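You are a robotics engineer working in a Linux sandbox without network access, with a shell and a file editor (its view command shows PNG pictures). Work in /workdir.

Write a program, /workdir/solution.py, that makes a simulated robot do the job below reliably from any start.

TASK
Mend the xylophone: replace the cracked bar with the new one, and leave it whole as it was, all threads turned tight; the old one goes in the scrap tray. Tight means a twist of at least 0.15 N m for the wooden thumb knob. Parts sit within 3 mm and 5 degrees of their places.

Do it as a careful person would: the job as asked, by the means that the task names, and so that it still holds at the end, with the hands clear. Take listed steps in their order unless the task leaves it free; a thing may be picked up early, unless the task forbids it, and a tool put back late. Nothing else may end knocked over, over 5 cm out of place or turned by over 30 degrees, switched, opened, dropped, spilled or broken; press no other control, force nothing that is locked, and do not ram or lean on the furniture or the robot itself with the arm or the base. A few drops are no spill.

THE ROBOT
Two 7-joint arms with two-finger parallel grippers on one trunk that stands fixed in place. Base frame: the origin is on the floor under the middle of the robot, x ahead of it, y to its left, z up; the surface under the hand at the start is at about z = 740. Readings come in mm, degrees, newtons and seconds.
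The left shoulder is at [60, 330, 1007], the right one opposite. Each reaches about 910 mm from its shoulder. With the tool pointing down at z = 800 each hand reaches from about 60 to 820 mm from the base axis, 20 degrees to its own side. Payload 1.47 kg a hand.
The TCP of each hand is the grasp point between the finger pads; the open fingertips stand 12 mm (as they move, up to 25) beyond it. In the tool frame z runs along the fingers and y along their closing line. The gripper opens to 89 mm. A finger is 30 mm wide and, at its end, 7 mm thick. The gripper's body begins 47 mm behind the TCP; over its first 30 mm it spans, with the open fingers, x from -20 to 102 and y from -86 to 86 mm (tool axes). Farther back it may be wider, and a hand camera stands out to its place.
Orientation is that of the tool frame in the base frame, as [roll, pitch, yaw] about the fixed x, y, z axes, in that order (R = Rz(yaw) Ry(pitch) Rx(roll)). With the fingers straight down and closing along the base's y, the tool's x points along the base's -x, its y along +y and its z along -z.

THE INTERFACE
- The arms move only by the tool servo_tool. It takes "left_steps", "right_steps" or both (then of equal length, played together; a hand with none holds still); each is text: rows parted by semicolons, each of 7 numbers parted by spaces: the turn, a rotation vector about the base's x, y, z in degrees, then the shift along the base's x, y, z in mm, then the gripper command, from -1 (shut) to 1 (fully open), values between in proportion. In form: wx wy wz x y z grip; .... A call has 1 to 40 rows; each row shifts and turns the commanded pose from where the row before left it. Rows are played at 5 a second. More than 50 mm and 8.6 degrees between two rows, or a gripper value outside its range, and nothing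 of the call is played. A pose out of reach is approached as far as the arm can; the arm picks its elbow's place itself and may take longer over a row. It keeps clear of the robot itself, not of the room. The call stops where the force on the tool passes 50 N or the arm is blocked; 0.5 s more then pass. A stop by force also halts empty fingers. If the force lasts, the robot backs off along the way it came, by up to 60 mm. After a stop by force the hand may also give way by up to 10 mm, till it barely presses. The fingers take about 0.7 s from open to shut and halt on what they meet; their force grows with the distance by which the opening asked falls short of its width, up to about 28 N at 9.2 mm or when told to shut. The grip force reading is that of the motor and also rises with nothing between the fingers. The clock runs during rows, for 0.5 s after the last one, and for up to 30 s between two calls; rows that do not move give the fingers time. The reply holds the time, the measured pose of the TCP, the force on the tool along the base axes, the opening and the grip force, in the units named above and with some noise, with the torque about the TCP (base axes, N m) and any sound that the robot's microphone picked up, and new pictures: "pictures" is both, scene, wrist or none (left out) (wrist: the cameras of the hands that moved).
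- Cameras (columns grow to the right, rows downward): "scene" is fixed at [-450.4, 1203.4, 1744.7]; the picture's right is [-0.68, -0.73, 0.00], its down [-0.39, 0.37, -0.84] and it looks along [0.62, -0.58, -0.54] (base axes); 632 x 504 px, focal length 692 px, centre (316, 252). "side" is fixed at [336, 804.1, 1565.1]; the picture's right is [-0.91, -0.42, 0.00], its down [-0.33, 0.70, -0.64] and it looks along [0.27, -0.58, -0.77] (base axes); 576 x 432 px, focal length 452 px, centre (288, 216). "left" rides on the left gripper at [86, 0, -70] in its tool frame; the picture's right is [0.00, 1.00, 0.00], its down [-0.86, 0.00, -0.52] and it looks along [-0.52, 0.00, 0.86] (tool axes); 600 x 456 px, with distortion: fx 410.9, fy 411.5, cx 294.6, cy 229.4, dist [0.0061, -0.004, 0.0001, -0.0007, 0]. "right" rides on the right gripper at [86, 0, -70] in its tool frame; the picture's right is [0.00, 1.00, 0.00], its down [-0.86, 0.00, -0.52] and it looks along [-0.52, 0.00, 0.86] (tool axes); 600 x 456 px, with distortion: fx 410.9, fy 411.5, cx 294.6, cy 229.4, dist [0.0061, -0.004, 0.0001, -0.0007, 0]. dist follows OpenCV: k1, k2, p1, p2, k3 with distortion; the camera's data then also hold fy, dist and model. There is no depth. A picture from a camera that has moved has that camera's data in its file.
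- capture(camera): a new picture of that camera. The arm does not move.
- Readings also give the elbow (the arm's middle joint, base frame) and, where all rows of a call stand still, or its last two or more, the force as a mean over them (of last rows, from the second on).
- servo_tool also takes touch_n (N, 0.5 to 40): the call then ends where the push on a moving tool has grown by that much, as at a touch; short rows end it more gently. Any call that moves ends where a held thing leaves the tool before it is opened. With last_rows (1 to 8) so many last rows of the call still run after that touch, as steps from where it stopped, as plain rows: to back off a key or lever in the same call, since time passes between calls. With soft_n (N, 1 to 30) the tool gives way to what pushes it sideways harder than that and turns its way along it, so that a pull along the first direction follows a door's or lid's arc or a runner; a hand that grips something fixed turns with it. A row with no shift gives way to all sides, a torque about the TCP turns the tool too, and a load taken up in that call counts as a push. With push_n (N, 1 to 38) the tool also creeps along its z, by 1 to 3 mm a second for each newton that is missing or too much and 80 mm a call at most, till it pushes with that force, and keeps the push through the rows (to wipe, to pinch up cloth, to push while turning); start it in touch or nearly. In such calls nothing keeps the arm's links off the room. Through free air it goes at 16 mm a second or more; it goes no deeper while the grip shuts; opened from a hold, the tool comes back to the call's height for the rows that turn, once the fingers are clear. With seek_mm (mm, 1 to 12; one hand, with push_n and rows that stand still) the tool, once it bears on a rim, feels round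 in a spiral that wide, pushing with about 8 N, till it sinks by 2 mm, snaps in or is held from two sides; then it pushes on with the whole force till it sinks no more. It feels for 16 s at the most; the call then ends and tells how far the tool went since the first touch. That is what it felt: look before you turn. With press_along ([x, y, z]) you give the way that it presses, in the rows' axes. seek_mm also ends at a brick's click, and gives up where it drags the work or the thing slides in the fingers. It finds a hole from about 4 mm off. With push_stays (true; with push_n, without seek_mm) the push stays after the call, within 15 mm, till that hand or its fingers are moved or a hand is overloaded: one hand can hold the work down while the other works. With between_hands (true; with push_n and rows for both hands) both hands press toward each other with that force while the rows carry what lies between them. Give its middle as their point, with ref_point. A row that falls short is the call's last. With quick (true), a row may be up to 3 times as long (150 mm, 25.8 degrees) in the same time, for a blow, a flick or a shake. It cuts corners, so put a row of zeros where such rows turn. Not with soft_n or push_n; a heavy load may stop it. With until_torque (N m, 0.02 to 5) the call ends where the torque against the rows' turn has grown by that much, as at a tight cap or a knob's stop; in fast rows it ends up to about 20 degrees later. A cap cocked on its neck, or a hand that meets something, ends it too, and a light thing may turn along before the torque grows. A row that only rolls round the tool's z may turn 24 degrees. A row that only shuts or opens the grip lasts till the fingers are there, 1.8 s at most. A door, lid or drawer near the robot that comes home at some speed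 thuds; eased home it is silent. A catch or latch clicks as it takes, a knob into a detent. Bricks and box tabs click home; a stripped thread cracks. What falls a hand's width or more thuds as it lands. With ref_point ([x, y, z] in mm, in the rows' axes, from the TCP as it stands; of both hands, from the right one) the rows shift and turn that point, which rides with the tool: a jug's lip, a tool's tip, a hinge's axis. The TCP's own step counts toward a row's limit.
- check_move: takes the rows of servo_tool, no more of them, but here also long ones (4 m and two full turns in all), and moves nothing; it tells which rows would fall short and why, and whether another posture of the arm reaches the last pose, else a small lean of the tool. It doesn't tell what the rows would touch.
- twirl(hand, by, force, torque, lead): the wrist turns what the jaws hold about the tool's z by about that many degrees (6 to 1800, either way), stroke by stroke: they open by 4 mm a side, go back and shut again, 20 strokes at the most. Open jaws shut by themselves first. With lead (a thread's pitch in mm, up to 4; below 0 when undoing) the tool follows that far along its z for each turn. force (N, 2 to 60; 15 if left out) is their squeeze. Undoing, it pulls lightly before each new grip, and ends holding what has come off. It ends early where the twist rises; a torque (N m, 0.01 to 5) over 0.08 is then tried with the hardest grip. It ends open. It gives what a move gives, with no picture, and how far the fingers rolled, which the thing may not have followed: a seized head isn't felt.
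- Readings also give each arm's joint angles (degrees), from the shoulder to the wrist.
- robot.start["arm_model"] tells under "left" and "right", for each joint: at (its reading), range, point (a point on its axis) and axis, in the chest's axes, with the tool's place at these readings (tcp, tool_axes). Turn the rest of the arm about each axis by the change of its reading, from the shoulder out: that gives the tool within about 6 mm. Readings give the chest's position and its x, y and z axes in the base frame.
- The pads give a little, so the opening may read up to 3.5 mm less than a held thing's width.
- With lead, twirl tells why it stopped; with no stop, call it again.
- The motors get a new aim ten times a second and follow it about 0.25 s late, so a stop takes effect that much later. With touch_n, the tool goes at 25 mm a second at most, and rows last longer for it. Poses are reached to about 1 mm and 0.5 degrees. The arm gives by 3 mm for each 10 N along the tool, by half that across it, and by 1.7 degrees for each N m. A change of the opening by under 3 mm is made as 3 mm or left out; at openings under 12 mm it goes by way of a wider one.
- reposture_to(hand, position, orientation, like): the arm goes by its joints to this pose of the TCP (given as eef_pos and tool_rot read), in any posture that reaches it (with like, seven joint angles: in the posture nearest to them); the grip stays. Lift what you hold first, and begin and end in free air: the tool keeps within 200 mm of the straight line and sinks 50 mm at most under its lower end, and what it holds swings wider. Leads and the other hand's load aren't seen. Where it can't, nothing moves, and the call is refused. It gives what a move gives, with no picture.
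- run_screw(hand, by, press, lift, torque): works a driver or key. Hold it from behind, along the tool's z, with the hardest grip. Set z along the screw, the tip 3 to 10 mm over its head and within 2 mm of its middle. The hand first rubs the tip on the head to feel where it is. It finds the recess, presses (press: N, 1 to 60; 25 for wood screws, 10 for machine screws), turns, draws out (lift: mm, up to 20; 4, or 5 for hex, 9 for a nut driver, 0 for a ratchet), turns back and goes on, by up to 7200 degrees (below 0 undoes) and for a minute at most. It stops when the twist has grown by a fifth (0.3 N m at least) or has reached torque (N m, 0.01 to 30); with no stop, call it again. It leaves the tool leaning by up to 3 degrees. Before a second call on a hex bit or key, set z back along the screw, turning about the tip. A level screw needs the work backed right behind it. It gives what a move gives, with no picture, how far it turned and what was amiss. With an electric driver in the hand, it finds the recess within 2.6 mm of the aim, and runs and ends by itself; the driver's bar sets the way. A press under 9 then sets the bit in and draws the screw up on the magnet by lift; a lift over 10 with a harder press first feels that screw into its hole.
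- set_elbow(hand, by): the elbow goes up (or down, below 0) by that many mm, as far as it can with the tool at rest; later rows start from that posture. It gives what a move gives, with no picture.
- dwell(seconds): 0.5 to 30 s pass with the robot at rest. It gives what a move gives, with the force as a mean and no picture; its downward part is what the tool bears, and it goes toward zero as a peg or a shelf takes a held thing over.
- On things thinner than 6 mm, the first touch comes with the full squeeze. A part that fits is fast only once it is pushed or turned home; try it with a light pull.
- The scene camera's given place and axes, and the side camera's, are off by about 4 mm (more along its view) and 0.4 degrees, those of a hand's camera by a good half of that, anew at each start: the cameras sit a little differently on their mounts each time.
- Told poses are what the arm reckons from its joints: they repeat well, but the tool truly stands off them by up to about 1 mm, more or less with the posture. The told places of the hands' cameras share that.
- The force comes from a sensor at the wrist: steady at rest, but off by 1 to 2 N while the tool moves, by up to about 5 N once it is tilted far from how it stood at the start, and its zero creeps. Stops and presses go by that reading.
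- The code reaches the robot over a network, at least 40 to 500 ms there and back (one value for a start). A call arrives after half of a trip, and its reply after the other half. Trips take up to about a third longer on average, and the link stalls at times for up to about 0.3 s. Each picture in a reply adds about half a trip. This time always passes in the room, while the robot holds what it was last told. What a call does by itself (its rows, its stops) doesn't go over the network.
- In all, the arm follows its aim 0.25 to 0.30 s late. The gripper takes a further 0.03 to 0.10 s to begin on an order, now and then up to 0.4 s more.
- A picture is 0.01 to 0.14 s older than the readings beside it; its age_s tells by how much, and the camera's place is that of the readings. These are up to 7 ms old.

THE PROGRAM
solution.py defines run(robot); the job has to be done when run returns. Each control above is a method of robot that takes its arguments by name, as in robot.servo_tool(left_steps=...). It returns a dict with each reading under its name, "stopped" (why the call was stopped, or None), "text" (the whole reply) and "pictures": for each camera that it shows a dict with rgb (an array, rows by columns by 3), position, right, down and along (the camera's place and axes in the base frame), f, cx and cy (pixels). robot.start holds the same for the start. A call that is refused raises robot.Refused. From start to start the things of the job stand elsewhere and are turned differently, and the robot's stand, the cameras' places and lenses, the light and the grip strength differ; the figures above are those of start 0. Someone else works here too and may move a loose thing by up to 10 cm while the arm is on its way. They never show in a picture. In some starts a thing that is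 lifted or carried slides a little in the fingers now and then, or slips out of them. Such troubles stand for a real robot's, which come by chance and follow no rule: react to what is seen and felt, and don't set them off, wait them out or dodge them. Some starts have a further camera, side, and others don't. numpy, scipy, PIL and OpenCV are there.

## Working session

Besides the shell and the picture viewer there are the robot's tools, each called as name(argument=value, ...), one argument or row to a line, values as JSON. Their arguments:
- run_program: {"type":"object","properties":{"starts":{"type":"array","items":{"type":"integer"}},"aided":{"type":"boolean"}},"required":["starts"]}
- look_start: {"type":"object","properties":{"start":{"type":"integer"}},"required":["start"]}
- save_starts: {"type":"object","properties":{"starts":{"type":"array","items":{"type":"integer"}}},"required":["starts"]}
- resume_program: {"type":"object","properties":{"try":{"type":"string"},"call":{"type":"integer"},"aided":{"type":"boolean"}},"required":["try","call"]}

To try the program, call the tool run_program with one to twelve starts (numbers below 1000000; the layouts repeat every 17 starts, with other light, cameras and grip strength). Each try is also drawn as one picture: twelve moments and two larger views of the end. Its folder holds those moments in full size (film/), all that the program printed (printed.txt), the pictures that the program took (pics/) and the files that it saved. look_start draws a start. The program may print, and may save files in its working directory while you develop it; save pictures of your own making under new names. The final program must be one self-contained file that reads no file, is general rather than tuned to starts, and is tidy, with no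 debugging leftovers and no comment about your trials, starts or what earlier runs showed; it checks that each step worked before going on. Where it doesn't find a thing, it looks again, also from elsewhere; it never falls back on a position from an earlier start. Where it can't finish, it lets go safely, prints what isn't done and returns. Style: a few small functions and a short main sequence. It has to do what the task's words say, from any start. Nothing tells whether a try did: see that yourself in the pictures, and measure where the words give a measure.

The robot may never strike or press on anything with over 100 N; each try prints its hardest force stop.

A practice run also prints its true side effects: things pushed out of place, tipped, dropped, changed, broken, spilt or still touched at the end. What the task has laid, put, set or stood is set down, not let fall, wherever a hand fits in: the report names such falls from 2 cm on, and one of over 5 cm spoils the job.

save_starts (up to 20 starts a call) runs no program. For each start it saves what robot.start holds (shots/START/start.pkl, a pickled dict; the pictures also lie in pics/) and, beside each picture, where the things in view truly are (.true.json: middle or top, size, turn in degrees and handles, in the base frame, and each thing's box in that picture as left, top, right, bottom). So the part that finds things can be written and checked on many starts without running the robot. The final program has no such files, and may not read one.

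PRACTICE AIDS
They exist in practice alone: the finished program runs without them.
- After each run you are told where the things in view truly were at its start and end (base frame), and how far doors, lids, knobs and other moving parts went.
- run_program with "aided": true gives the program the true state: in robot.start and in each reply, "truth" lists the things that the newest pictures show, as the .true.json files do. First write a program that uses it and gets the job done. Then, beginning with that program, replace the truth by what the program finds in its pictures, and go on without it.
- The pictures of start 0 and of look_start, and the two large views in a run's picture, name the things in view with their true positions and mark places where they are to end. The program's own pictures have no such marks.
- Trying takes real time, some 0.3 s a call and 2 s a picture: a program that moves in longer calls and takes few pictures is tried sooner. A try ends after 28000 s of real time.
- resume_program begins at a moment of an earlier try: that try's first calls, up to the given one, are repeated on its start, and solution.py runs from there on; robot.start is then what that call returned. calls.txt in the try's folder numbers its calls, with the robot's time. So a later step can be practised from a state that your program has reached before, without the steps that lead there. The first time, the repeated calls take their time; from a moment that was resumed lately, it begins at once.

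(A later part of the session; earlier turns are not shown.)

run_program(
  starts=[119,120,122,123,124,126,128,129],
  aided=true,
)

```text
start 119: the program ran to its end; ended at 939 s after 452 calls; force stops 0; side effects: wj scrap tray was pushed out of place; picture: runs/024_start119/film.png
truly, at the start (base frame, mm): toy xylophone middle [641.0, 255.0, 765.0], turned -90.0 degrees; red bar middle [641.0, 363.0, 776.0], turned -90.0 degrees; orange bar middle [641.0, 309.0, 776.0], turned -90.0 degrees; yellow bar middle [641.0, 255.0, 776.0], turned -90.0 degrees; new bar middle [647.0, 558.0, 758.0], turned -98.0 degrees; blue bar middle [641.0, 147.0, 776.0], turned -90.0 degrees; wooden thumb knob middle [591.0, 363.0, 790.0], turned -90.0 degrees; wooden thumb knob middle [690.0, 363.0, 790.0], turned -90.0 degrees; wooden thumb knob middle [594.0, 309.0, 790.0], turned -90.0 degrees; wooden thumb knob middle [687.0, 309.0, 790.0], turned -90.0 degrees; wooden thumb knob middle [597.0, 255.0, 790.0], turned -90.0 degrees; wooden thumb knob middle [684.0, 255.0, 790.0], turned -90.0 degrees; wooden thumb knob middle [600.0, 201.0, 790.0], turned -90.0 degrees; wooden thumb knob middle [681.0, 201.0, 790.0], turned -90.0 degrees; wooden thumb knob middle [603.0, 147.0, 790.0], turned -90.0 degrees; wooden thumb knob middle [678.0, 147.0, 790.0], turned -90.0 degrees
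truly, at the end (base frame, mm): toy xylophone middle [639.0, 256.0, 765.0], turned -90.0 degrees; red bar middle [640.0, 364.0, 776.0], turned -90.0 degrees; orange bar middle [640.0, 310.0, 776.0], turned -90.0 degrees; yellow bar middle [639.0, 256.0, 776.0], turned -90.0 degrees; new bar middle [639.0, 202.0, 776.0], turned -90.0 degrees; blue bar middle [639.0, 148.0, 776.0], turned -90.0 degrees; wooden thumb knob middle [590.0, 364.0, 790.0], turned -90.0 degrees; wooden thumb knob middle [690.0, 363.0, 790.0], turned -90.0 degrees; wooden thumb knob middle [593.0, 310.0, 790.0], turned -90.0 degrees; wooden thumb knob middle [686.0, 309.0, 790.0], turned -90.0 degrees; wooden thumb knob middle [596.0, 256.0, 790.0], turned -90.0 degrees; wooden thumb knob middle [683.0, 255.0, 790.0], turned -90.0 degrees; wooden thumb knob middle [510.0, 171.0, 748.0], turned 55.0 degrees; wooden thumb knob middle [511.0, 234.0, 748.0], turned 47.0 degrees; wooden thumb knob middle [602.0, 148.0, 790.0], turned -90.0 degrees; wooden thumb knob middle [676.0, 147.0, 790.0], turned -90.0 degrees
The xylophone is mended.

start 120: the program ran to its end; ended at 635 s after 286 calls; force stops 0; side effects: none; picture: runs/024_start120/film.png
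truly, at the start (base frame, mm): toy xylophone middle [676.0, 78.0, 765.0], turned -90.0 degrees; red bar middle [676.0, 186.0, 776.0], turned -90.0 degrees; orange bar middle [676.0, 132.0, 776.0], turned -90.0 degrees; yellow bar middle [676.0, 78.0, 776.0], turned -90.0 degrees; new bar middle [668.0, 365.0, 758.0], turned -100.0 degrees; blue bar middle [676.0, -30.0, 776.0], turned -90.0 degrees; wooden thumb knob middle [626.0, 186.0, 790.0], turned -90.0 degrees; wooden thumb knob middle [726.0, 186.0, 790.0], turned -90.0 degrees; wooden thumb knob middle [629.0, 132.0, 790.0], turned -90.0 degrees; wooden thumb knob middle [723.0, 132.0, 790.0], turned -90.0 degrees; wooden thumb knob middle [632.0, 78.0, 790.0], turned -90.0 degrees; wooden thumb knob middle [719.0, 78.0, 790.0], turned -90.0 degrees; wooden thumb knob middle [636.0, 24.0, 790.0], turned -90.0 degrees; wooden thumb knob middle [716.0, 24.0, 790.0], turned -90.0 degrees; wooden thumb knob middle [639.0, -30.0, 790.0], turned -90.0 degrees; wooden thumb knob middle [713.0, -30.0, 790.0], turned -90.0 degrees
truly, at the end (base frame, mm): toy xylophone middle [675.0, 192.0, 765.0], turned -90.0 degrees; red bar middle [674.0, 300.0, 776.0], turned -90.0 degrees; orange bar middle [674.0, 246.0, 776.0], turned -90.0 degrees; yellow bar middle [675.0, 192.0, 776.0], turned -90.0 degrees; new bar middle [666.0, 400.0, 758.0], turned -91.0 degrees; blue bar middle [675.0, 84.0, 776.0], turned -90.0 degrees; wooden thumb knob middle [625.0, 300.0, 790.0], turned -90.0 degrees; wooden thumb knob middle [724.0, 300.0, 790.0], turned -90.0 degrees; wooden thumb knob middle [628.0, 246.0, 790.0], turned -90.0 degrees; wooden thumb knob middle [721.0, 246.0, 790.0], turned -90.0 degrees; wooden thumb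 knob middle [631.0, 192.0, 790.0], turned -90.0 degrees; wooden thumb knob middle [718.0, 192.0, 790.0], turned -90.0 degrees; wooden thumb knob middle [526.0, 2.0, 748.0], turned 42.0 degrees; wooden thumb knob middle [527.0, 66.0, 748.0], turned 45.0 degrees; wooden thumb knob middle [638.0, 84.0, 790.0], turned -90.0 degrees; wooden thumb knob middle [712.0, 84.0, 790.0], turned -90.0 degrees
Stopped: the cracked bar does not get into the tray. Not done: scrapping the cracked bar, fitting the new bar, screwing the far knob tight, screwing the near knob tight, putting the xylophone back in its place.

start 122: the program ran to its end; ended at 535 s after 276 calls; force stops 0; side effects: none; picture: runs/024_start122/film.png
truly, at the start (base frame, mm): toy xylophone middle [638.0, 117.0, 765.0], turned -98.0 degrees; red bar middle [652.0, 224.0, 776.0], turned -98.0 degrees; orange bar middle [645.0, 171.0, 776.0], turned -98.0 degrees; yellow bar middle [638.0, 117.0, 776.0], turned -98.0 degrees; new bar middle [640.0, 405.0, 758.0], turned -94.0 degrees; blue bar middle [623.0, 10.0, 776.0], turned -98.0 degrees; wooden thumb knob middle [603.0, 231.0, 790.0], turned -98.0 degrees; wooden thumb knob middle [701.0, 218.0, 790.0], turned -98.0 degrees; wooden thumb knob middle [599.0, 177.0, 790.0], turned -98.0 degrees; wooden thumb knob middle [691.0, 164.0, 790.0], turned -98.0 degrees; wooden thumb knob middle [594.0, 123.0, 790.0], turned -98.0 degrees; wooden thumb knob middle [681.0, 111.0, 790.0], turned -98.0 degrees; wooden thumb knob middle [590.0, 69.0, 790.0], turned -98.0 degrees; wooden thumb knob middle [670.0, 58.0, 790.0], turned -98.0 degrees; wooden thumb knob middle [586.0, 15.0, 790.0], turned -98.0 degrees; wooden thumb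 knob middle [660.0, 5.0, 790.0], turned -98.0 degrees
truly, at the end (base frame, mm): toy xylophone middle [662.0, 223.0, 765.0], turned -96.0 degrees; red bar middle [672.0, 330.0, 776.0], turned -96.0 degrees; orange bar middle [667.0, 277.0, 776.0], turned -96.0 degrees; yellow bar middle [662.0, 223.0, 776.0], turned -96.0 degrees; new bar middle [646.0, 434.0, 758.0], turned -95.0 degrees; blue bar middle [651.0, 115.0, 776.0], turned -96.0 degrees; wooden thumb knob middle [623.0, 335.0, 790.0], turned -95.0 degrees; wooden thumb knob middle [722.0, 326.0, 790.0], turned -95.0 degrees; wooden thumb knob middle [621.0, 281.0, 790.0], turned -95.0 degrees; wooden thumb knob middle [713.0, 272.0, 790.0], turned -95.0 degrees; wooden thumb knob middle [618.0, 227.0, 790.0], turned -95.0 degrees; wooden thumb knob middle [705.0, 219.0, 790.0], turned -95.0 degrees; wooden thumb knob middle [497.0, 51.0, 748.0], turned 41.0 degrees; wooden thumb knob middle [507.0, 114.0, 748.0], turned 47.0 degrees; wooden thumb knob middle [614.0, 119.0, 790.0], turned -95.0 degrees; wooden thumb knob middle [688.0, 112.0, 790.0], turned -95.0 degrees
Stopped: the cracked bar does not get into the tray. Not done: scrapping the cracked bar, fitting the new bar, screwing the far knob tight, screwing the near knob tight, putting the xylophone back in its place.

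start 123: the program ran to its end; ended at 539 s after 270 calls; force stops 0; side effects: none; picture: runs/024_start123/film.png
truly, at the start (base frame, mm): toy xylophone middle [570.0, 113.0, 765.0], turned -90.0 degrees; red bar middle [570.0, 221.0, 776.0], turned -90.0 degrees; orange bar middle [570.0, 167.0, 776.0], turned -90.0 degrees; yellow bar middle [570.0, 113.0, 776.0], turned -90.0 degrees; new bar middle [576.0, 411.0, 758.0], turned -98.0 degrees; blue bar middle [570.0, 5.0, 776.0], turned -90.0 degrees; wooden thumb knob middle [520.0, 221.0, 790.0], turned -90.0 degrees; wooden thumb knob middle [620.0, 221.0, 790.0], turned -90.0 degrees; wooden thumb knob middle [523.0, 167.0, 790.0], turned -90.0 degrees; wooden thumb knob middle [617.0, 167.0, 790.0], turned -90.0 degrees; wooden thumb knob middle [526.0, 113.0, 790.0], turned -90.0 degrees; wooden thumb knob middle [613.0, 113.0, 790.0], turned -90.0 degrees; wooden thumb knob middle [530.0, 59.0, 790.0], turned -90.0 degrees; wooden thumb knob middle [610.0, 59.0, 790.0], turned -90.0 degrees; wooden thumb knob middle [533.0, 5.0, 790.0], turned -90.0 degrees; wooden thumb knob middle [607.0, 5.0, 790.0], turned -90.0 degrees
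truly, at the end (base frame, mm): toy xylophone middle [552.0, 156.0, 765.0], turned -93.0 degrees; red bar middle [557.0, 264.0, 776.0], turned -93.0 degrees; orange bar middle [555.0, 210.0, 776.0], turned -93.0 degrees; yellow bar middle [552.0, 156.0, 776.0], turned -93.0 degrees; new bar middle [576.0, 411.0, 758.0], turned -98.0 degrees; blue bar middle [546.0, 48.0, 776.0], turned -93.0 degrees; wooden thumb knob middle [508.0, 266.0, 790.0], turned -93.0 degrees; wooden thumb knob middle [607.0, 261.0, 790.0], turned -93.0 degrees; wooden thumb knob middle [508.0, 212.0, 790.0], turned -93.0 degrees; wooden thumb knob middle [601.0, 207.0, 790.0], turned -93.0 degrees; wooden thumb knob middle [508.0, 158.0, 790.0], turned -93.0 degrees; wooden thumb knob middle [595.0, 154.0, 790.0], turned -93.0 degrees; wooden thumb knob middle [439.0, 27.0, 748.0], turned 38.0 degrees; wooden thumb knob middle [440.0, 91.0, 748.0], turned 44.0 degrees; wooden thumb knob middle [509.0, 50.0, 790.0], turned -92.0 degrees; wooden thumb knob middle [583.0, 46.0, 790.0], turned -93.0 degrees
Stopped: the cracked bar does not get into the tray. Not done: scrapping the cracked bar, fitting the new bar, screwing the far knob tight, screwing the near knob tight, putting the xylophone back in its place.

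start 124: the program ran to its end; ended at 532 s after 234 calls; force stops 0; side effects: none; picture: runs/024_start124/film.png
truly, at the start (base frame, mm): toy xylophone middle [641.0, 113.0, 765.0], turned -90.0 degrees; red bar middle [641.0, 221.0, 776.0], turned -90.0 degrees; orange bar middle [641.0, 167.0, 776.0], turned -90.0 degrees; yellow bar middle [641.0, 113.0, 776.0], turned -90.0 degrees; new bar middle [630.0, 398.0, 758.0], turned -92.0 degrees; blue bar middle [641.0, 5.0, 776.0], turned -90.0 degrees; wooden thumb knob middle [591.0, 221.0, 790.0], turned -90.0 degrees; wooden thumb knob middle [690.0, 221.0, 790.0], turned -90.0 degrees; wooden thumb knob middle [594.0, 167.0, 790.0], turned -90.0 degrees; wooden thumb knob middle [687.0, 167.0, 790.0], turned -90.0 degrees; wooden thumb knob middle [597.0, 113.0, 790.0], turned -90.0 degrees; wooden thumb knob middle [684.0, 113.0, 790.0], turned -90.0 degrees; wooden thumb knob middle [600.0, 59.0, 790.0], turned -90.0 degrees; wooden thumb knob middle [681.0, 59.0, 790.0], turned -90.0 degrees; wooden thumb knob middle [603.0, 5.0, 790.0], turned -90.0 degrees; wooden thumb knob middle [678.0, 5.0, 790.0], turned -90.0 degrees
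truly, at the end (base frame, mm): toy xylophone middle [639.0, 113.0, 765.0], turned -90.0 degrees; red bar middle [639.0, 221.0, 776.0], turned -90.0 degrees; orange bar middle [639.0, 167.0, 776.0], turned -90.0 degrees; yellow bar middle [639.0, 113.0, 776.0], turned -90.0 degrees; new bar middle [639.0, 59.0, 776.0], turned -90.0 degrees; blue bar middle [639.0, 5.0, 776.0], turned -90.0 degrees; wooden thumb knob middle [589.0, 221.0, 790.0], turned -90.0 degrees; wooden thumb knob middle [689.0, 221.0, 790.0], turned -90.0 degrees; wooden thumb knob middle [592.0, 167.0, 790.0], turned -90.0 degrees; wooden thumb knob middle [686.0, 167.0, 790.0], turned -90.0 degrees; wooden thumb knob middle [596.0, 113.0, 790.0], turned -90.0 degrees; wooden thumb knob middle [683.0, 113.0, 790.0], turned -90.0 degrees; wooden thumb knob middle [511.0, 28.0, 748.0], turned 41.0 degrees; wooden thumb knob middle [511.0, 91.0, 748.0], turned 48.0 degrees; wooden thumb knob middle [602.0, 5.0, 790.0], turned -90.0 degrees; wooden thumb knob middle [676.0, 5.0, 790.0], turned -90.0 degrees
The xylophone is mended.

start 126: the program ran to its end; ended at 566 s after 283 calls; force stops 0; side effects: none; picture: runs/024_start126/film.png
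truly, at the start (base frame, mm): toy xylophone middle [641.0, 42.0, 765.0], turned -90.0 degrees; red bar middle [641.0, 150.0, 776.0], turned -90.0 degrees; orange bar middle [641.0, 96.0, 776.0], turned -90.0 degrees; yellow bar middle [641.0, 42.0, 776.0], turned -90.0 degrees; new bar middle [611.0, 332.0, 758.0], turned -74.0 degrees; blue bar middle [641.0, -66.0, 776.0], turned -90.0 degrees; wooden thumb knob middle [591.0, 150.0, 790.0], turned -90.0 degrees; wooden thumb knob middle [690.0, 150.0, 790.0], turned -90.0 degrees; wooden thumb knob middle [594.0, 96.0, 790.0], turned -90.0 degrees; wooden thumb knob middle [687.0, 96.0, 790.0], turned -90.0 degrees; wooden thumb knob middle [597.0, 42.0, 790.0], turned -90.0 degrees; wooden thumb knob middle [684.0, 42.0, 790.0], turned -90.0 degrees; wooden thumb knob middle [600.0, -12.0, 790.0], turned -90.0 degrees; wooden thumb knob middle [681.0, -12.0, 790.0], turned -90.0 degrees; wooden thumb knob middle [603.0, -66.0, 790.0], turned -90.0 degrees; wooden thumb knob middle [678.0, -66.0, 790.0], turned -90.0 degrees
truly, at the end (base frame, mm): toy xylophone middle [653.0, 124.0, 765.0], turned -89.0 degrees; red bar middle [651.0, 232.0, 776.0], turned -89.0 degrees; orange bar middle [652.0, 178.0, 776.0], turned -89.0 degrees; yellow bar middle [653.0, 124.0, 776.0], turned -89.0 degrees; new bar middle [611.0, 339.0, 758.0], turned -76.0 degrees; blue bar middle [654.0, 16.0, 776.0], turned -89.0 degrees; wooden thumb knob middle [601.0, 231.0, 790.0], turned -89.0 degrees; wooden thumb knob middle [701.0, 233.0, 790.0], turned -89.0 degrees; wooden thumb knob middle [605.0, 177.0, 790.0], turned -89.0 degrees; wooden thumb knob middle [698.0, 179.0, 790.0], turned -89.0 degrees; wooden thumb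 knob middle [609.0, 123.0, 790.0], turned -89.0 degrees; wooden thumb knob middle [696.0, 125.0, 790.0], turned -89.0 degrees; wooden thumb knob middle [505.0, -40.0, 748.0], turned 55.0 degrees; wooden thumb knob middle [506.0, 22.0, 748.0], turned 41.0 degrees; wooden thumb knob middle [617.0, 15.0, 790.0], turned -89.0 degrees; wooden thumb knob middle [692.0, 17.0, 790.0], turned -89.0 degrees
Stopped: the cracked bar does not get into the tray. Not done: scrapping the cracked bar, fitting the new bar, screwing the far knob tight, screwing the near knob tight, putting the xylophone back in its place.

start 128: the program ran to its end; ended at 657 s after 344 calls; force stops 0; side effects: none; picture: runs/024_start128/film.png
truly, at the start (base frame, mm): toy xylophone middle [641.0, 113.0, 765.0], turned -90.0 degrees; red bar middle [641.0, 221.0, 776.0], turned -90.0 degrees; orange bar middle [641.0, 167.0, 776.0], turned -90.0 degrees; yellow bar middle [641.0, 113.0, 776.0], turned -90.0 degrees; new bar middle [636.0, 413.0, 758.0], turned -62.0 degrees; blue bar middle [641.0, 5.0, 776.0], turned -90.0 degrees; wooden thumb knob middle [591.0, 221.0, 790.0], turned -90.0 degrees; wooden thumb knob middle [690.0, 221.0, 790.0], turned -90.0 degrees; wooden thumb knob middle [594.0, 167.0, 790.0], turned -90.0 degrees; wooden thumb knob middle [687.0, 167.0, 790.0], turned -90.0 degrees; wooden thumb knob middle [597.0, 113.0, 790.0], turned -90.0 degrees; wooden thumb knob middle [684.0, 113.0, 790.0], turned -90.0 degrees; wooden thumb knob middle [600.0, 59.0, 790.0], turned -90.0 degrees; wooden thumb knob middle [681.0, 59.0, 790.0], turned -90.0 degrees; wooden thumb knob middle [603.0, 5.0, 790.0], turned -90.0 degrees; wooden thumb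 knob middle [678.0, 5.0, 790.0], turned -90.0 degrees
truly, at the end (base frame, mm): toy xylophone middle [641.0, 138.0, 765.0], turned -91.0 degrees; red bar middle [642.0, 246.0, 776.0], turned -91.0 degrees; orange bar middle [642.0, 192.0, 776.0], turned -91.0 degrees; yellow bar middle [641.0, 138.0, 776.0], turned -91.0 degrees; new bar middle [643.0, 104.0, 776.0], turned 89.0 degrees; blue bar middle [640.0, 30.0, 776.0], turned -91.0 degrees; wooden thumb knob middle [592.0, 246.0, 790.0], turned -90.0 degrees; wooden thumb knob middle [692.0, 246.0, 790.0], turned -90.0 degrees; wooden thumb knob middle [595.0, 192.0, 790.0], turned -90.0 degrees; wooden thumb knob middle [688.0, 192.0, 790.0], turned -90.0 degrees; wooden thumb knob middle [598.0, 138.0, 790.0], turned -90.0 degrees; wooden thumb knob middle [685.0, 138.0, 790.0], turned -90.0 degrees; wooden thumb knob middle [512.0, 28.0, 748.0], turned 44.0 degrees; wooden thumb knob middle [511.0, 92.0, 748.0], turned 48.0 degrees; wooden thumb knob middle [603.0, 30.0, 790.0], turned -90.0 degrees; wooden thumb knob middle [678.0, 30.0, 790.0], turned -90.0 degrees
Stopped: the new bar does not go onto its studs. Not done: fitting the new bar, screwing the far knob tight, screwing the near knob tight, putting the xylophone back in its place.

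start 129: the program ran to its end; ended at 822 s after 347 calls; force stops 0; side effects: none; picture: runs/024_start129/film.png
truly, at the start (base frame, mm): toy xylophone middle [676.0, 78.0, 765.0], turned -90.0 degrees; red bar middle [676.0, 186.0, 776.0], turned -90.0 degrees; orange bar middle [676.0, 132.0, 776.0], turned -90.0 degrees; yellow bar middle [676.0, 78.0, 776.0], turned -90.0 degrees; new bar middle [679.0, 379.0, 758.0], turned -87.0 degrees; blue bar middle [676.0, -30.0, 776.0], turned -90.0 degrees; wooden thumb knob middle [626.0, 186.0, 790.0], turned -90.0 degrees; wooden thumb knob middle [726.0, 186.0, 790.0], turned -90.0 degrees; wooden thumb knob middle [629.0, 132.0, 790.0], turned -90.0 degrees; wooden thumb knob middle [723.0, 132.0, 790.0], turned -90.0 degrees; wooden thumb knob middle [632.0, 78.0, 790.0], turned -90.0 degrees; wooden thumb knob middle [719.0, 78.0, 790.0], turned -90.0 degrees; wooden thumb knob middle [636.0, 24.0, 790.0], turned -90.0 degrees; wooden thumb knob middle [716.0, 24.0, 790.0], turned -90.0 degrees; wooden thumb knob middle [639.0, -30.0, 790.0], turned -90.0 degrees; wooden thumb knob middle [713.0, -30.0, 790.0], turned -90.0 degrees
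truly, at the end (base frame, mm): toy xylophone middle [643.0, 58.0, 765.0], turned -93.0 degrees; red bar middle [648.0, 166.0, 776.0], turned -93.0 degrees; orange bar middle [645.0, 112.0, 776.0], turned -93.0 degrees; yellow bar middle [643.0, 58.0, 776.0], turned -93.0 degrees; new bar middle [687.0, 224.0, 746.0], turned -93.0 degrees; blue bar middle [638.0, -50.0, 776.0], turned -93.0 degrees; wooden thumb knob middle [598.0, 168.0, 790.0], turned -93.0 degrees; wooden thumb knob middle [698.0, 163.0, 790.0], turned -93.0 degrees; wooden thumb knob middle [599.0, 114.0, 790.0], turned -93.0 degrees; wooden thumb knob middle [692.0, 109.0, 790.0], turned -93.0 degrees; wooden thumb knob middle [599.0, 60.0, 790.0], turned -93.0 degrees; wooden thumb knob middle [686.0, 56.0, 790.0], turned -93.0 degrees; wooden thumb knob middle [524.0, -1.0, 748.0], turned 41.0 degrees; wooden thumb knob middle [527.0, 62.0, 748.0], turned 45.0 degrees; wooden thumb knob middle [600.0, -48.0, 790.0], turned -93.0 degrees; wooden thumb knob middle [675.0, -52.0, 790.0], turned -93.0 degrees
Stopped: the new bar does not go onto its studs. Not done: fitting the new bar, screwing the far knob tight, screwing the near knob tight, putting the xylophone back in its place.
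```

```bash
cd /workdir; ls; ls dev; wc -l dev/main.py dev/main_021.py; ls runs 2>/dev/null | tail -20
```

```text
dev
pics
runs
shots
solution.py
start0
a.jpg
a.png
b.jpg
build.sh
col.py
cols.pkl
e1.py
e10.py
e11.py
e2.py
e3.py
e4.py
e5.py
e6.py
e7.py
e8.py
e9.py
e_drop.py
e_reach.py
e_tight.py
gath.py
geo.py
harness.py
kin.py
ld.py
lg.sh
lib.py
lib2.py
m.png
m_left_0.jpg
m_left_1.jpg
m_right_0.jpg
m_right_1.jpg
m_scene_0.jpg
m_scene_1.jpg
main.py
main_020.py
main_021.py
mont.py
sum2.py
sumry.py
t1.py
t10.py
t11.py
t12.py
t13.py
t14.py
t15.py
t2.py
t3.py
t4.py
t5.py
t6.py
t7.py
t8.py
t9.py
tq.py
vision.py
  847 dev/main.py
  804 dev/main_021.py
 1651 total
022_start123
022_start124
022_start125
022_start127
023_start119
023_start120
023_start121
023_start122
023_start123
023_start124
023_start125
023_start127
024_start119
024_start120
024_start122
024_start123
024_start124
024_start126
024_start128
024_start129
```

```bash
cd /workdir; sed -n 1,430p dev/main.py
```

```text
"""Mend the xylophone: undo the two knobs of the cracked green bar, scrap it, fit the new bar,
and screw the knobs tight again.

Lengths are in mm and angles in degrees. A pose is (x, y, z, roll, pitch, yaw) in the base frame.
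A bar's own x runs along it. A hand with all angles zero points down, its camera on the far side.
"""
from collections import namedtuple
from contextlib import suppress

import cv2
import numpy as np
from scipy.optimize import least_squares
from scipy.spatial.transform import Rotation

TABLE = 740.0
BAR_WIDTH, BAR_HEIGHT, BAR_PITCH, BAR_LEVEL = 34.0, 12.0, 54.0, TABLE + 36
STUD_X, STUD_TOP = 40.3, 14.0       # from the middle of the green bar
KNOB_WIDTH, KNOB_HEIGHT = 24.5, 17.0
THREAD_PITCH, THREAD_LENGTH = 1.0, 6.0
TIGHT = 0.2                         # N m; the twist asked for, with a margin
FINGER = 25.0                       # the nearly shut fingertips stand so far beyond the TCP
KNOB_GRIP = FINGER + 2              # TCP over a knob's foot
STROKE = 288.0                      # one wrist stroke: eight of a knob's ten facets
REACH = 705.0                       # shoulder to the point WRIST behind the TCP, with a margin
WRIST = 247.0
PLAIN_POSTURE = [-15, -15, 0, 120, 0, 75, -15]
CARRY = BAR_LEVEL + 30              # the underside of a carried thing clears the knobs
OVERHEAD = 27.0                     # the lean that brings the camera right over what the fingers point at
SLANTS = [0, 0, 15, -15] * 3        # of the fingers on a fallen bar, attempt by attempt

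# A colour is a stretch in the plane (log R/G, log B/G), from glaring to shaded.
COLOURS = {
    "red": [(0.5, -0.02), (1.1, -0.08)],
    "orange": [(0.36, -0.4), (0.62, -0.85)],
    "yellow": [(0.12, -0.55), (0.18, -1.3)],
    "green": [(-0.27, -0.32), (-0.6, -0.68)],
    "blue": [(-0.22, 0.26), (-0.7, 0.62)],
    "wood": [(0.13, -0.24), (0.32, -0.48)],
    "grey": [(-0.08, 0.07), (0.03, -0.02)],
    "table": [(-0.14, -0.12), (-0.2, -0.18)],
}

# Every thing is one or more slabs with round corners, placed along its own y.
Slab = namedtuple("Slab", "colour y length width height corner holes", defaults=[()])
SOUND_BARS = [Slab(colour, slot * BAR_PITCH, length, BAR_WIDTH, BAR_HEIGHT, 8) for colour, slot, length
              in [("red", 3, 172), ("orange", 2, 161), ("yellow", 1, 150), ("blue", -1, 128)]]
GREEN_BAR = [Slab("green", 0, 139, BAR_WIDTH, BAR_HEIGHT, 8)]
HELD_BAR = [GREEN_BAR[0]._replace(holes=(-STUD_X, STUD_X))]
FALLEN_BAR = [GREEN_BAR[0], GREEN_BAR[0]._replace(width=BAR_HEIGHT, corner=2)]
KNOB = [Slab("wood", 0, KNOB_WIDTH, KNOB_WIDTH, 9, KNOB_WIDTH / 2)]
TRAY = [Slab("grey", 0, 210, 150, 25, 12)]


class Unfinished(Exception):
    """A step of the job could not be done."""


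# ---------------------------------------------------------------- geometry

def turn(roll=0.0, pitch=0.0, yaw=0.0):
    return Rotation.from_euler("xyz", [roll, pitch, yaw], degrees=True)


def place(pose, points):
    """Points of a thing, in the base frame."""
    return turn(*pose[3:]).apply(points) + pose[:3]


def local(pose, points):
    """Points of the base frame, in a thing's own."""
    return turn(*pose[3:]).inv().apply(np.reshape(points, (-1, 3)) - pose[:3]).reshape(np.shape(points))


def beside(pose, x=0.0, y=0.0, z=0.0):
    return np.array([*place(pose, [x, y, z]), *pose[3:]])


def level(position, z, yaw=0.0, lean=0.0):
    return np.array([position[0], position[1], z, 0, -lean, yaw])


def raised(pose, height):
    return pose + [0, 0, height, 0, 0, 0]


def apart(one, other):
    return np.hypot(*np.subtract(one[:2], other[:2]))


def outside(slab, x, y):
    """Signed distance from a slab's outline."""
    dx = np.abs(x) - slab.length / 2 + slab.corner
    dy = np.abs(y - slab.y) - slab.width / 2 + slab.corner
    return np.hypot(np.maximum(dx, 0), np.maximum(dy, 0)) + np.minimum(np.maximum(dx, dy), 0) - slab.corner


def outline(slab):
    """Points round a slab at its middle height, about 2 mm apart, and their outward normals."""
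    a, b = slab.length / 2 - slab.corner, slab.width / 2 - slab.corner
    rows = [(x, y, angle + 90 * quarter) for quarter, (x, y) in enumerate([(a, b), (-a, b), (-a, -b), (a, -b)])
            for angle in range(5, 90, 10)]
    rows += [(x, y, 90 * np.sign(y)) for x in np.arange(1 - a, a, 2) for y in (b, -b)]
    rows += [(x, y, 90 - 90 * np.sign(x)) for y in np.arange(1 - b, b, 2) for x in (a, -a)]
    x, y, angle = np.array(rows).T
    normals = np.stack([np.cos(np.radians(angle)), np.sin(np.radians(angle)), 0 * x], -1)
    return np.stack([x, y + slab.y, 0 * x], -1) + slab.corner * normals, normals


# ---------------------------------------------------------------- seeing

def colour_cast(hues):
    """How far the camera and the light shift all hues, judged by the pale green of the table."""
    red, blue = hues[..., 0], hues[..., 1]
    table = hues[(np.abs(red + blue + 0.28) < 0.12) & (np.abs(red - blue) < 0.35)]
    return np.median(table, axis=0) - np.float32(COLOURS["table"][0]) if len(table) > red.size / 20 else 0


class View:
    """A picture as (log R/G, log B/G, log G), with its camera. `mount` corrects the told camera pose."""

    def __init__(self, picture, mount=np.zeros(6)):
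        logs = np.log(cv2.GaussianBlur(picture["rgb"].astype(np.float32), (0, 0), 0.7) + 12)
        hues = logs[..., [0, 2]] - logs[..., [1]]
        self.image = np.dstack([hues - colour_cast(hues), logs[..., 1]])
        self.axes = np.array([picture["right"], picture["down"], picture["along"]])
        self.position = np.array(picture["position"])
        self.focus = np.array([picture["f"], picture.get("fy", picture["f"])])
        self.centre = np.array([picture["cx"], picture["cy"]])
        self.dist = picture.get("dist", np.zeros(5))
        self.mount = mount

    def pixels(self, points):
        seen = place(self.mount, (points.reshape(-1, 3) - self.position) @ self.axes.T)
        x, y = np.clip(seen[:, :2] / np.maximum(seen[:, 2:], 1e-3), -1.5, 1.5).T
        k1, k2, p1, p2, k3 = self.dist
        r2 = x * x + y * y
        radial = 1 + r2 * (k1 + r2 * (k2 + r2 * k3))
        bent = np.stack([x * radial + 2 * p1 * x * y + p2 * (r2 + 2 * x * x),
                         y * radial + 2 * p2 * x * y + p1 * (r2 + 2 * y * y)], -1)
        return (bent * self.focus + self.centre).reshape(*points.shape[:-1], 2)

    def sample(self, pixels):
        """The image at a 2-D array of pixels; NaN outside the picture."""
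        return cv2.remap(self.image, pixels.astype(np.float32), None, cv2.INTER_LINEAR, borderValue=[np.nan] * 3)

    def hide(self, points):
        """Blank out what lies behind a body with these corners."""
        hull = cv2.convexHull(self.pixels(points).astype(np.int32))
        self.image[cv2.fillConvexPoly(np.zeros(self.image.shape[:2], np.uint8), hull, 1) > 0] = np.nan

    def from_above(self, middle, radius, cell):
        """A square grid of points on the level of `middle`, and what is seen at them."""
        span = int(radius / cell)
        x, y = np.mgrid[-span:span + 1, -span:span + 1] * cell
        points = np.dstack([x, y, 0 * x]) + middle[:3]
        return points, self.sample(self.pixels(points))


def likeness(samples, colour):
    """1 where the colour is met, 0 where it is not, NaN where nothing is seen."""
    pale, deep = np.array(COLOURS[colour], np.float32)
    share = np.clip((samples[..., :2] - pale) @ (deep - pale) / np.sum((deep - pale) ** 2), 0, 1)
    miss = np.linalg.norm(samples[..., :2] - pale - share[..., None] * (deep - pale), axis=-1)
    return np.clip((0.12 + 0.2 * share * np.linalg.norm(deep - pale) - miss) / 0.06, 0, 1)


def match(view, thing, slabs, middle, radius):
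    """The place near `middle` where the picture looks most like these slabs: a pose and a score up to 1."""
    size = max(np.hypot(slab.length / 2, abs(slab.y) + slab.width / 2) for slab in slabs) + 20
    cell = max(2.0, (size + radius) / 100)
    points, seen = view.from_above(level(middle, thing.z), size + radius, cell)
    allowed = (np.linalg.norm(points[..., :2] - middle[:2], axis=-1) <= radius) & thing.possible(points)
    u, v = np.mgrid[-int(size / cell):int(size / cell) + 1, -int(size / cell):int(size / cell) + 1] * cell
    inner = [2 * likeness(seen, slab.colour) - 1 for slab in slabs]
    outer = [2 * likeness(seen, thing.ground) - 1 if thing.ground else -met for met in inner]

    def mean(met, part):
        return np.maximum(cv2.filter2D(np.nan_to_num(met), -1, (part / part.sum()).astype(np.float32)), 0)

    found = []
    for yaw in thing.yaws:
        c, s = np.cos(np.radians(yaw)), np.sin(np.radians(yaw))
        gaps = [outside(slab, c * u + s * v, c * v - s * u) for slab in slabs]
        score = allowed * np.mean([np.sqrt(mean(within, gap < 0) * mean(around, (gap > cell) & (gap < cell + 10)))
                                   for gap, within, around in zip(gaps, inner, outer)], axis=0)
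        at = np.unravel_index(score.argmax(), score.shape)
        found.append((np.array([*points[at], 0, 0, yaw]), score[at]))
    return max(found, key=lambda each: each[1])


def scan(view, pose, points, normals, reach, colour):
    """Seek an edge along each normal: the end of `colour`, or with none a step into the dark.

    Returns the points and normals that have one, its pixels, and its normals in the picture.
    """
    at = view.pixels(place(pose, points))
    along = view.pixels(place(pose, points + np.cross([0, 0, 0.1], normals))) - at
    across = along[:, ::-1] * [1, -1] / (np.linalg.norm(along, axis=1, keepdims=True) + 1e-9)
    scale = np.sum(across * (view.pixels(place(pose, points + normals)) - at), axis=1)
    across *= np.sign(scale)[:, None]
    width = int(np.clip(reach * np.median(np.abs(scale)), 3, 40)) + 4
    steps = np.arange(-width, width + 1)
    profile = view.sample(at[:, None] + steps[:, None] * across[:, None])
    inner, change = profile[:, :-4], profile[:, 4:] - profile[:, :-4]
    step = np.linalg.norm(change[..., :2], axis=-1) if colour else np.maximum(-change[..., 2], 0)
    gain = np.nan_to_num(step * likeness(inner, colour) if colour else step)
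    peak = gain.argmax(axis=1)
    near = np.clip(peak, 2, gain.shape[1] - 3)[:, None] + np.arange(-2, 3)
    weight = np.take_along_axis(step, near, 1) ** 4 + 1e-12
    shift = np.sum(weight * steps[near + 2], axis=1) / weight.sum(axis=1)
    good = (gain.max(axis=1) > 0.1) & (peak == near[:, 2]) & np.isfinite(shift)
    return points[good], normals[good], (at + shift[:, None] * across)[good], across[good]


def edges(view, slabs, pose, reach):
    """Scan the slabs' silhouettes and the rims of their holes."""
    found = []
    for slab in slabs:
        points, normals = outline(slab)
        facing = np.sum((local(pose, view.position) - points) * normals, axis=1) > 0
        points[:, 2] = np.where(facing, -1, 1) * slab.height / 2
        found.append(scan(view, pose, points, normals, reach, slab.colour))
        for x in slab.holes:
            points, normals = outline(Slab(None, slab.y, 7.5, 7.5, 0, 3.75))
            found.append(scan(view, pose, points + [x, 0, slab.height / 2 - 0.9], -normals, min(reach, 3), None))
    return [np.concatenate(column) for column in zip(*found)]


def fit(views, slabs, pose, freedom, mount_freedom=0.0):
    """Fit the pose, and the camera's mount if it is free, to the edges; freedoms are expected errors.

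    Returns the pose, the mount and the support: the edge points met, in the worst view and direction.
    """
    start = np.concatenate([pose, views[0].mount, [0]])
    spread = np.concatenate([freedom, np.broadcast_to(mount_freedom, 6), [0.2]])
    guess = np.zeros(13)

    def misses(guess):
        state = start + guess * spread
        for view, (points, _, pixels, across) in zip(views, seen):
            view.mount = state[6:12]
            yield np.sum((view.pixels(place(state[:6], points)) - pixels) * across, axis=1) + state[12]

    def cost(guess):
        miss = 0.5 * np.concatenate(list(misses(guess))) / noise
        return np.concatenate([miss / np.hypot(1, miss), guess])

    for reach, noise in ((2 * freedom[0], 8), (9, 5), (5, 2.5), (2.5, 1), (1.5, 0.6), (1.5, 0.6)):
        seen = [edges(view, slabs, (start + guess * spread)[:6], reach) for view in views]
        guess = least_squares(cost, guess, max_nfev=20).x
    support = min(np.sum(normals[np.abs(miss) < 1.5, :2] ** 2, axis=0).min()
                  for miss, (_, normals, _, _) in zip(misses(guess), seen))
    state = start + guess * spread
    return state[:6], state[6:12], support


class Thing:
    """Something to be found: its shape, where it was last seen, and where it cannot be."""

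    def __init__(self, name, slabs, z, yaws, least_score, freedom, ground=None):
        self.name, self.slabs, self.z, self.yaws, self.ground = name, slabs, z, yaws, ground
        self.least_score, self.freedom = least_score, freedom
        self.pose, self.far_limit, self.not_near = None, np.inf, []

    def covers(self, points, margin):
        x, y, _ = np.moveaxis(local(self.pose, points), -1, 0)
        return np.min([outside(slab, x, y) for slab in self.slabs], axis=0) < margin

    def possible(self, points):
        taken = [other.covers(points, margin) for other, margin in self.not_near if other.pose is not None]
        return ~np.any([points[..., 0] > self.far_limit, *taken], axis=0)

    def spot(self, views):
        """A rough pose from pictures of the whole table, or None."""
        pose, score = max((match(view, self, self.slabs, [550, 0], 700) for view in views), key=lambda each: each[1])
        return pose if score > self.least_score else None

    def measure(self, view, near):
        """An exact pose from a close picture, or None."""
        pose, score = match(view, self, self.slabs, near, 130)
        if score < self.least_score:
            return None
        pose, _, support = fit([view], self.slabs, pose, self.freedom)
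        return pose if support > 8 else None


class Bar(Thing):
    """A green bar. One that has fallen askew or on its edge is placed only roughly, by its colour."""

    def __init__(self, name):
        super().__init__(name, GREEN_BAR, TABLE + 25, range(-90, 90, 6), 0.4, [8, 8, 15, 0.3, 3, 4])

    def measure(self, view, near):
        pose = super().measure(view, near)
        if pose is not None:
            return pose
        pose, score = match(view, self, FALLEN_BAR, near, 130)
        return pose if score > 0.3 else None


# ---------------------------------------------------------------- moving

class Hand:
    """One arm with its gripper and its camera."""

    def __init__(self, robot, side):
        self.robot, self.side, self.reply = robot, side, robot.start
        self.jaws, self.mount = 1.0, np.zeros(6)
        model = robot.start["arm_model"][side]
        self.shoulder = np.add(robot.start["chest position"], model["point"][0])
        self.wrist_sense = -np.sign(np.dot(model["axis"][6], model["tool_axes"][2]))

    def read(self, name):
        return np.array(self.reply[f"{self.side}_{name}"], float)

    @property
    def pose(self):
        angles = (turn(*self.read("tool_rot")) * turn(roll=180)).as_euler("xyz", degrees=True)
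        return np.concatenate([self.read("eef_pos"), angles])

    @property
    def wound(self):
        """How far the wrist is turned from the middle of its range, counted like yaw."""
        return self.wrist_sense * self.read("joint angles")[6]

    def wound_to(self, pose, angle):
        """The pose, with the yaw at which the wrist is wound so far."""
        return np.array([*pose[:5], self.pose[5] - self.wound + angle])

    def swing_to(self, yaw):
        """The turn to that yaw that keeps the wrist in its range."""
        return (yaw - self.pose[5] + self.wound + 180) % 360 - 180 - self.wound

    def shortfall(self, pose):
        return np.linalg.norm(place(pose, [0, 0, WRIST]) - self.shoulder) - REACH

    def within_reach(self, pose):
        inward = np.array([*(self.shoulder - pose[:3])[:2], 0, 0, 0, 0]) / apart(self.shoulder, pose)
        nearer = (pose + step * inward for step in range(0, 900, 3))
        return next((each for each in nearer if self.shortfall(each) < 0), pose)

    def carrying(self, held, goal):
        """The hand's pose that brings a thing, held at one pose, to another."""
        rotation = turn(*goal[3:]) * turn(*held[3:]).inv() * turn(*self.pose[3:])
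        return np.array([*place(goal, local(held, self.pose[:3])), *rotation.as_euler("xyz", degrees=True)])

    @property
    def laden(self):
        return self.jaws == -1 and self.read("opening") > 5

    def holds(self, width):
        return self.laden and abs(self.read("opening") - width) < 3.5

    def look(self, picture=None):
        """The hand camera's view, without the fingers."""
        view = View(picture or self.robot.capture(camera=self.side)["pictures"][self.side], self.mount)
        half = self.read("opening") / 2
        tip = FINGER + 3 - 12 * (half / 44.5) ** 2
        section = [(half - 2, -tip), (half + 10, -tip), (half + 24, 30), (half - 2, 30)]
        for side in (1, -1):
            view.hide(place(self.pose, [(x, side * y, z) for x in (-17, 17) for y, z in section]))
        return view

    def row(self, turning=(0, 0, 0), shift=(0, 0, 0)):
        return [*turning, *shift, self.jaws]

    def jaw_rows(self, opening):
        self.jaws = opening / 44.5 - 1
        return [self.row()]

    def rise_rows(self, height, pace=25.0):
        count = int(abs(height) / pace) + 1
        return [self.row(shift=(0, 0, height / count))] * count

    def spin_rows(self, angle, pace=23.5, lead=0.0):
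        count = int(abs(angle) / pace) + 1
        return [self.row((0, 0, angle / count), (0, 0, lead * angle / 360 / count))] * count

    def play(self, rows, still=1, **limits):
        """Run the rows and then some at rest; False if a touch, a twist or a force ended them early."""
        rows = rows + [self.row()] * still
        for first in range(0, len(rows), 40):
            steps = "; ".join(" ".join(f"{value:.3f}" for value in row) for row in rows[first:first + 40])
            self.reply = self.robot.servo_tool(**{f"{self.side}_steps": steps}, **limits)
            if self.reply["stopped"]:
                return False
        return True

    def open(self, opening):
        self.play(self.jaw_rows(opening), still=0)

    def shut(self):
        self.open(0)

    def go(self, goal, pace=40.0):
        """Move in a straight line."""
        start = self.pose
        way = np.array([*(goal - start)[:5], self.swing_to(goal[5])])
        count = int(max(np.linalg.norm(way[:3]) / pace, np.linalg.norm(way[3:]) / 7.5)) + 1
        turns = [turn(*(start + way * step / count)[3:]) for step in range(count + 1)]
        self.play([self.row((after * before.inv()).as_rotvec(degrees=True), way[:3] / count)
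                   for before, after in zip(turns, turns[1:])])

    def settle(self, goal):
        """Go there, and mend what the arm stands off by; False if it does not get there."""
        for _ in range(3):
            self.go(goal)
            if apart(self.pose, goal) < 0.7:
                break
        return apart(self.pose, goal) < 1.5

    def feel(self, z, force=3.0):
        """Sink or rise to that height, or till something resists; returns the way that is left."""
        self.play(self.rise_rows(z - self.pose[2], pace=2.5), still=0, touch_n=force)
        return abs(self.pose[2] - z)

    def clear(self, z=TABLE + 120):
        if self.pose[2] < z - 3:
            self.play(self.rise_rows(z - self.pose[2]))

    def let_go(self, opening=40.0):
        self.open(opening)
        self.clear()

    def hover(self, target, height, lean=0.0):
        """Point the fingers at the target from that far off, and look."""
        goal = self.within_reach(beside(level(target, target[2], target[5], lean), z=height))
        self.clear(min(goal[2], TABLE + 120))
        self.go(goal)
        return self.look()
```

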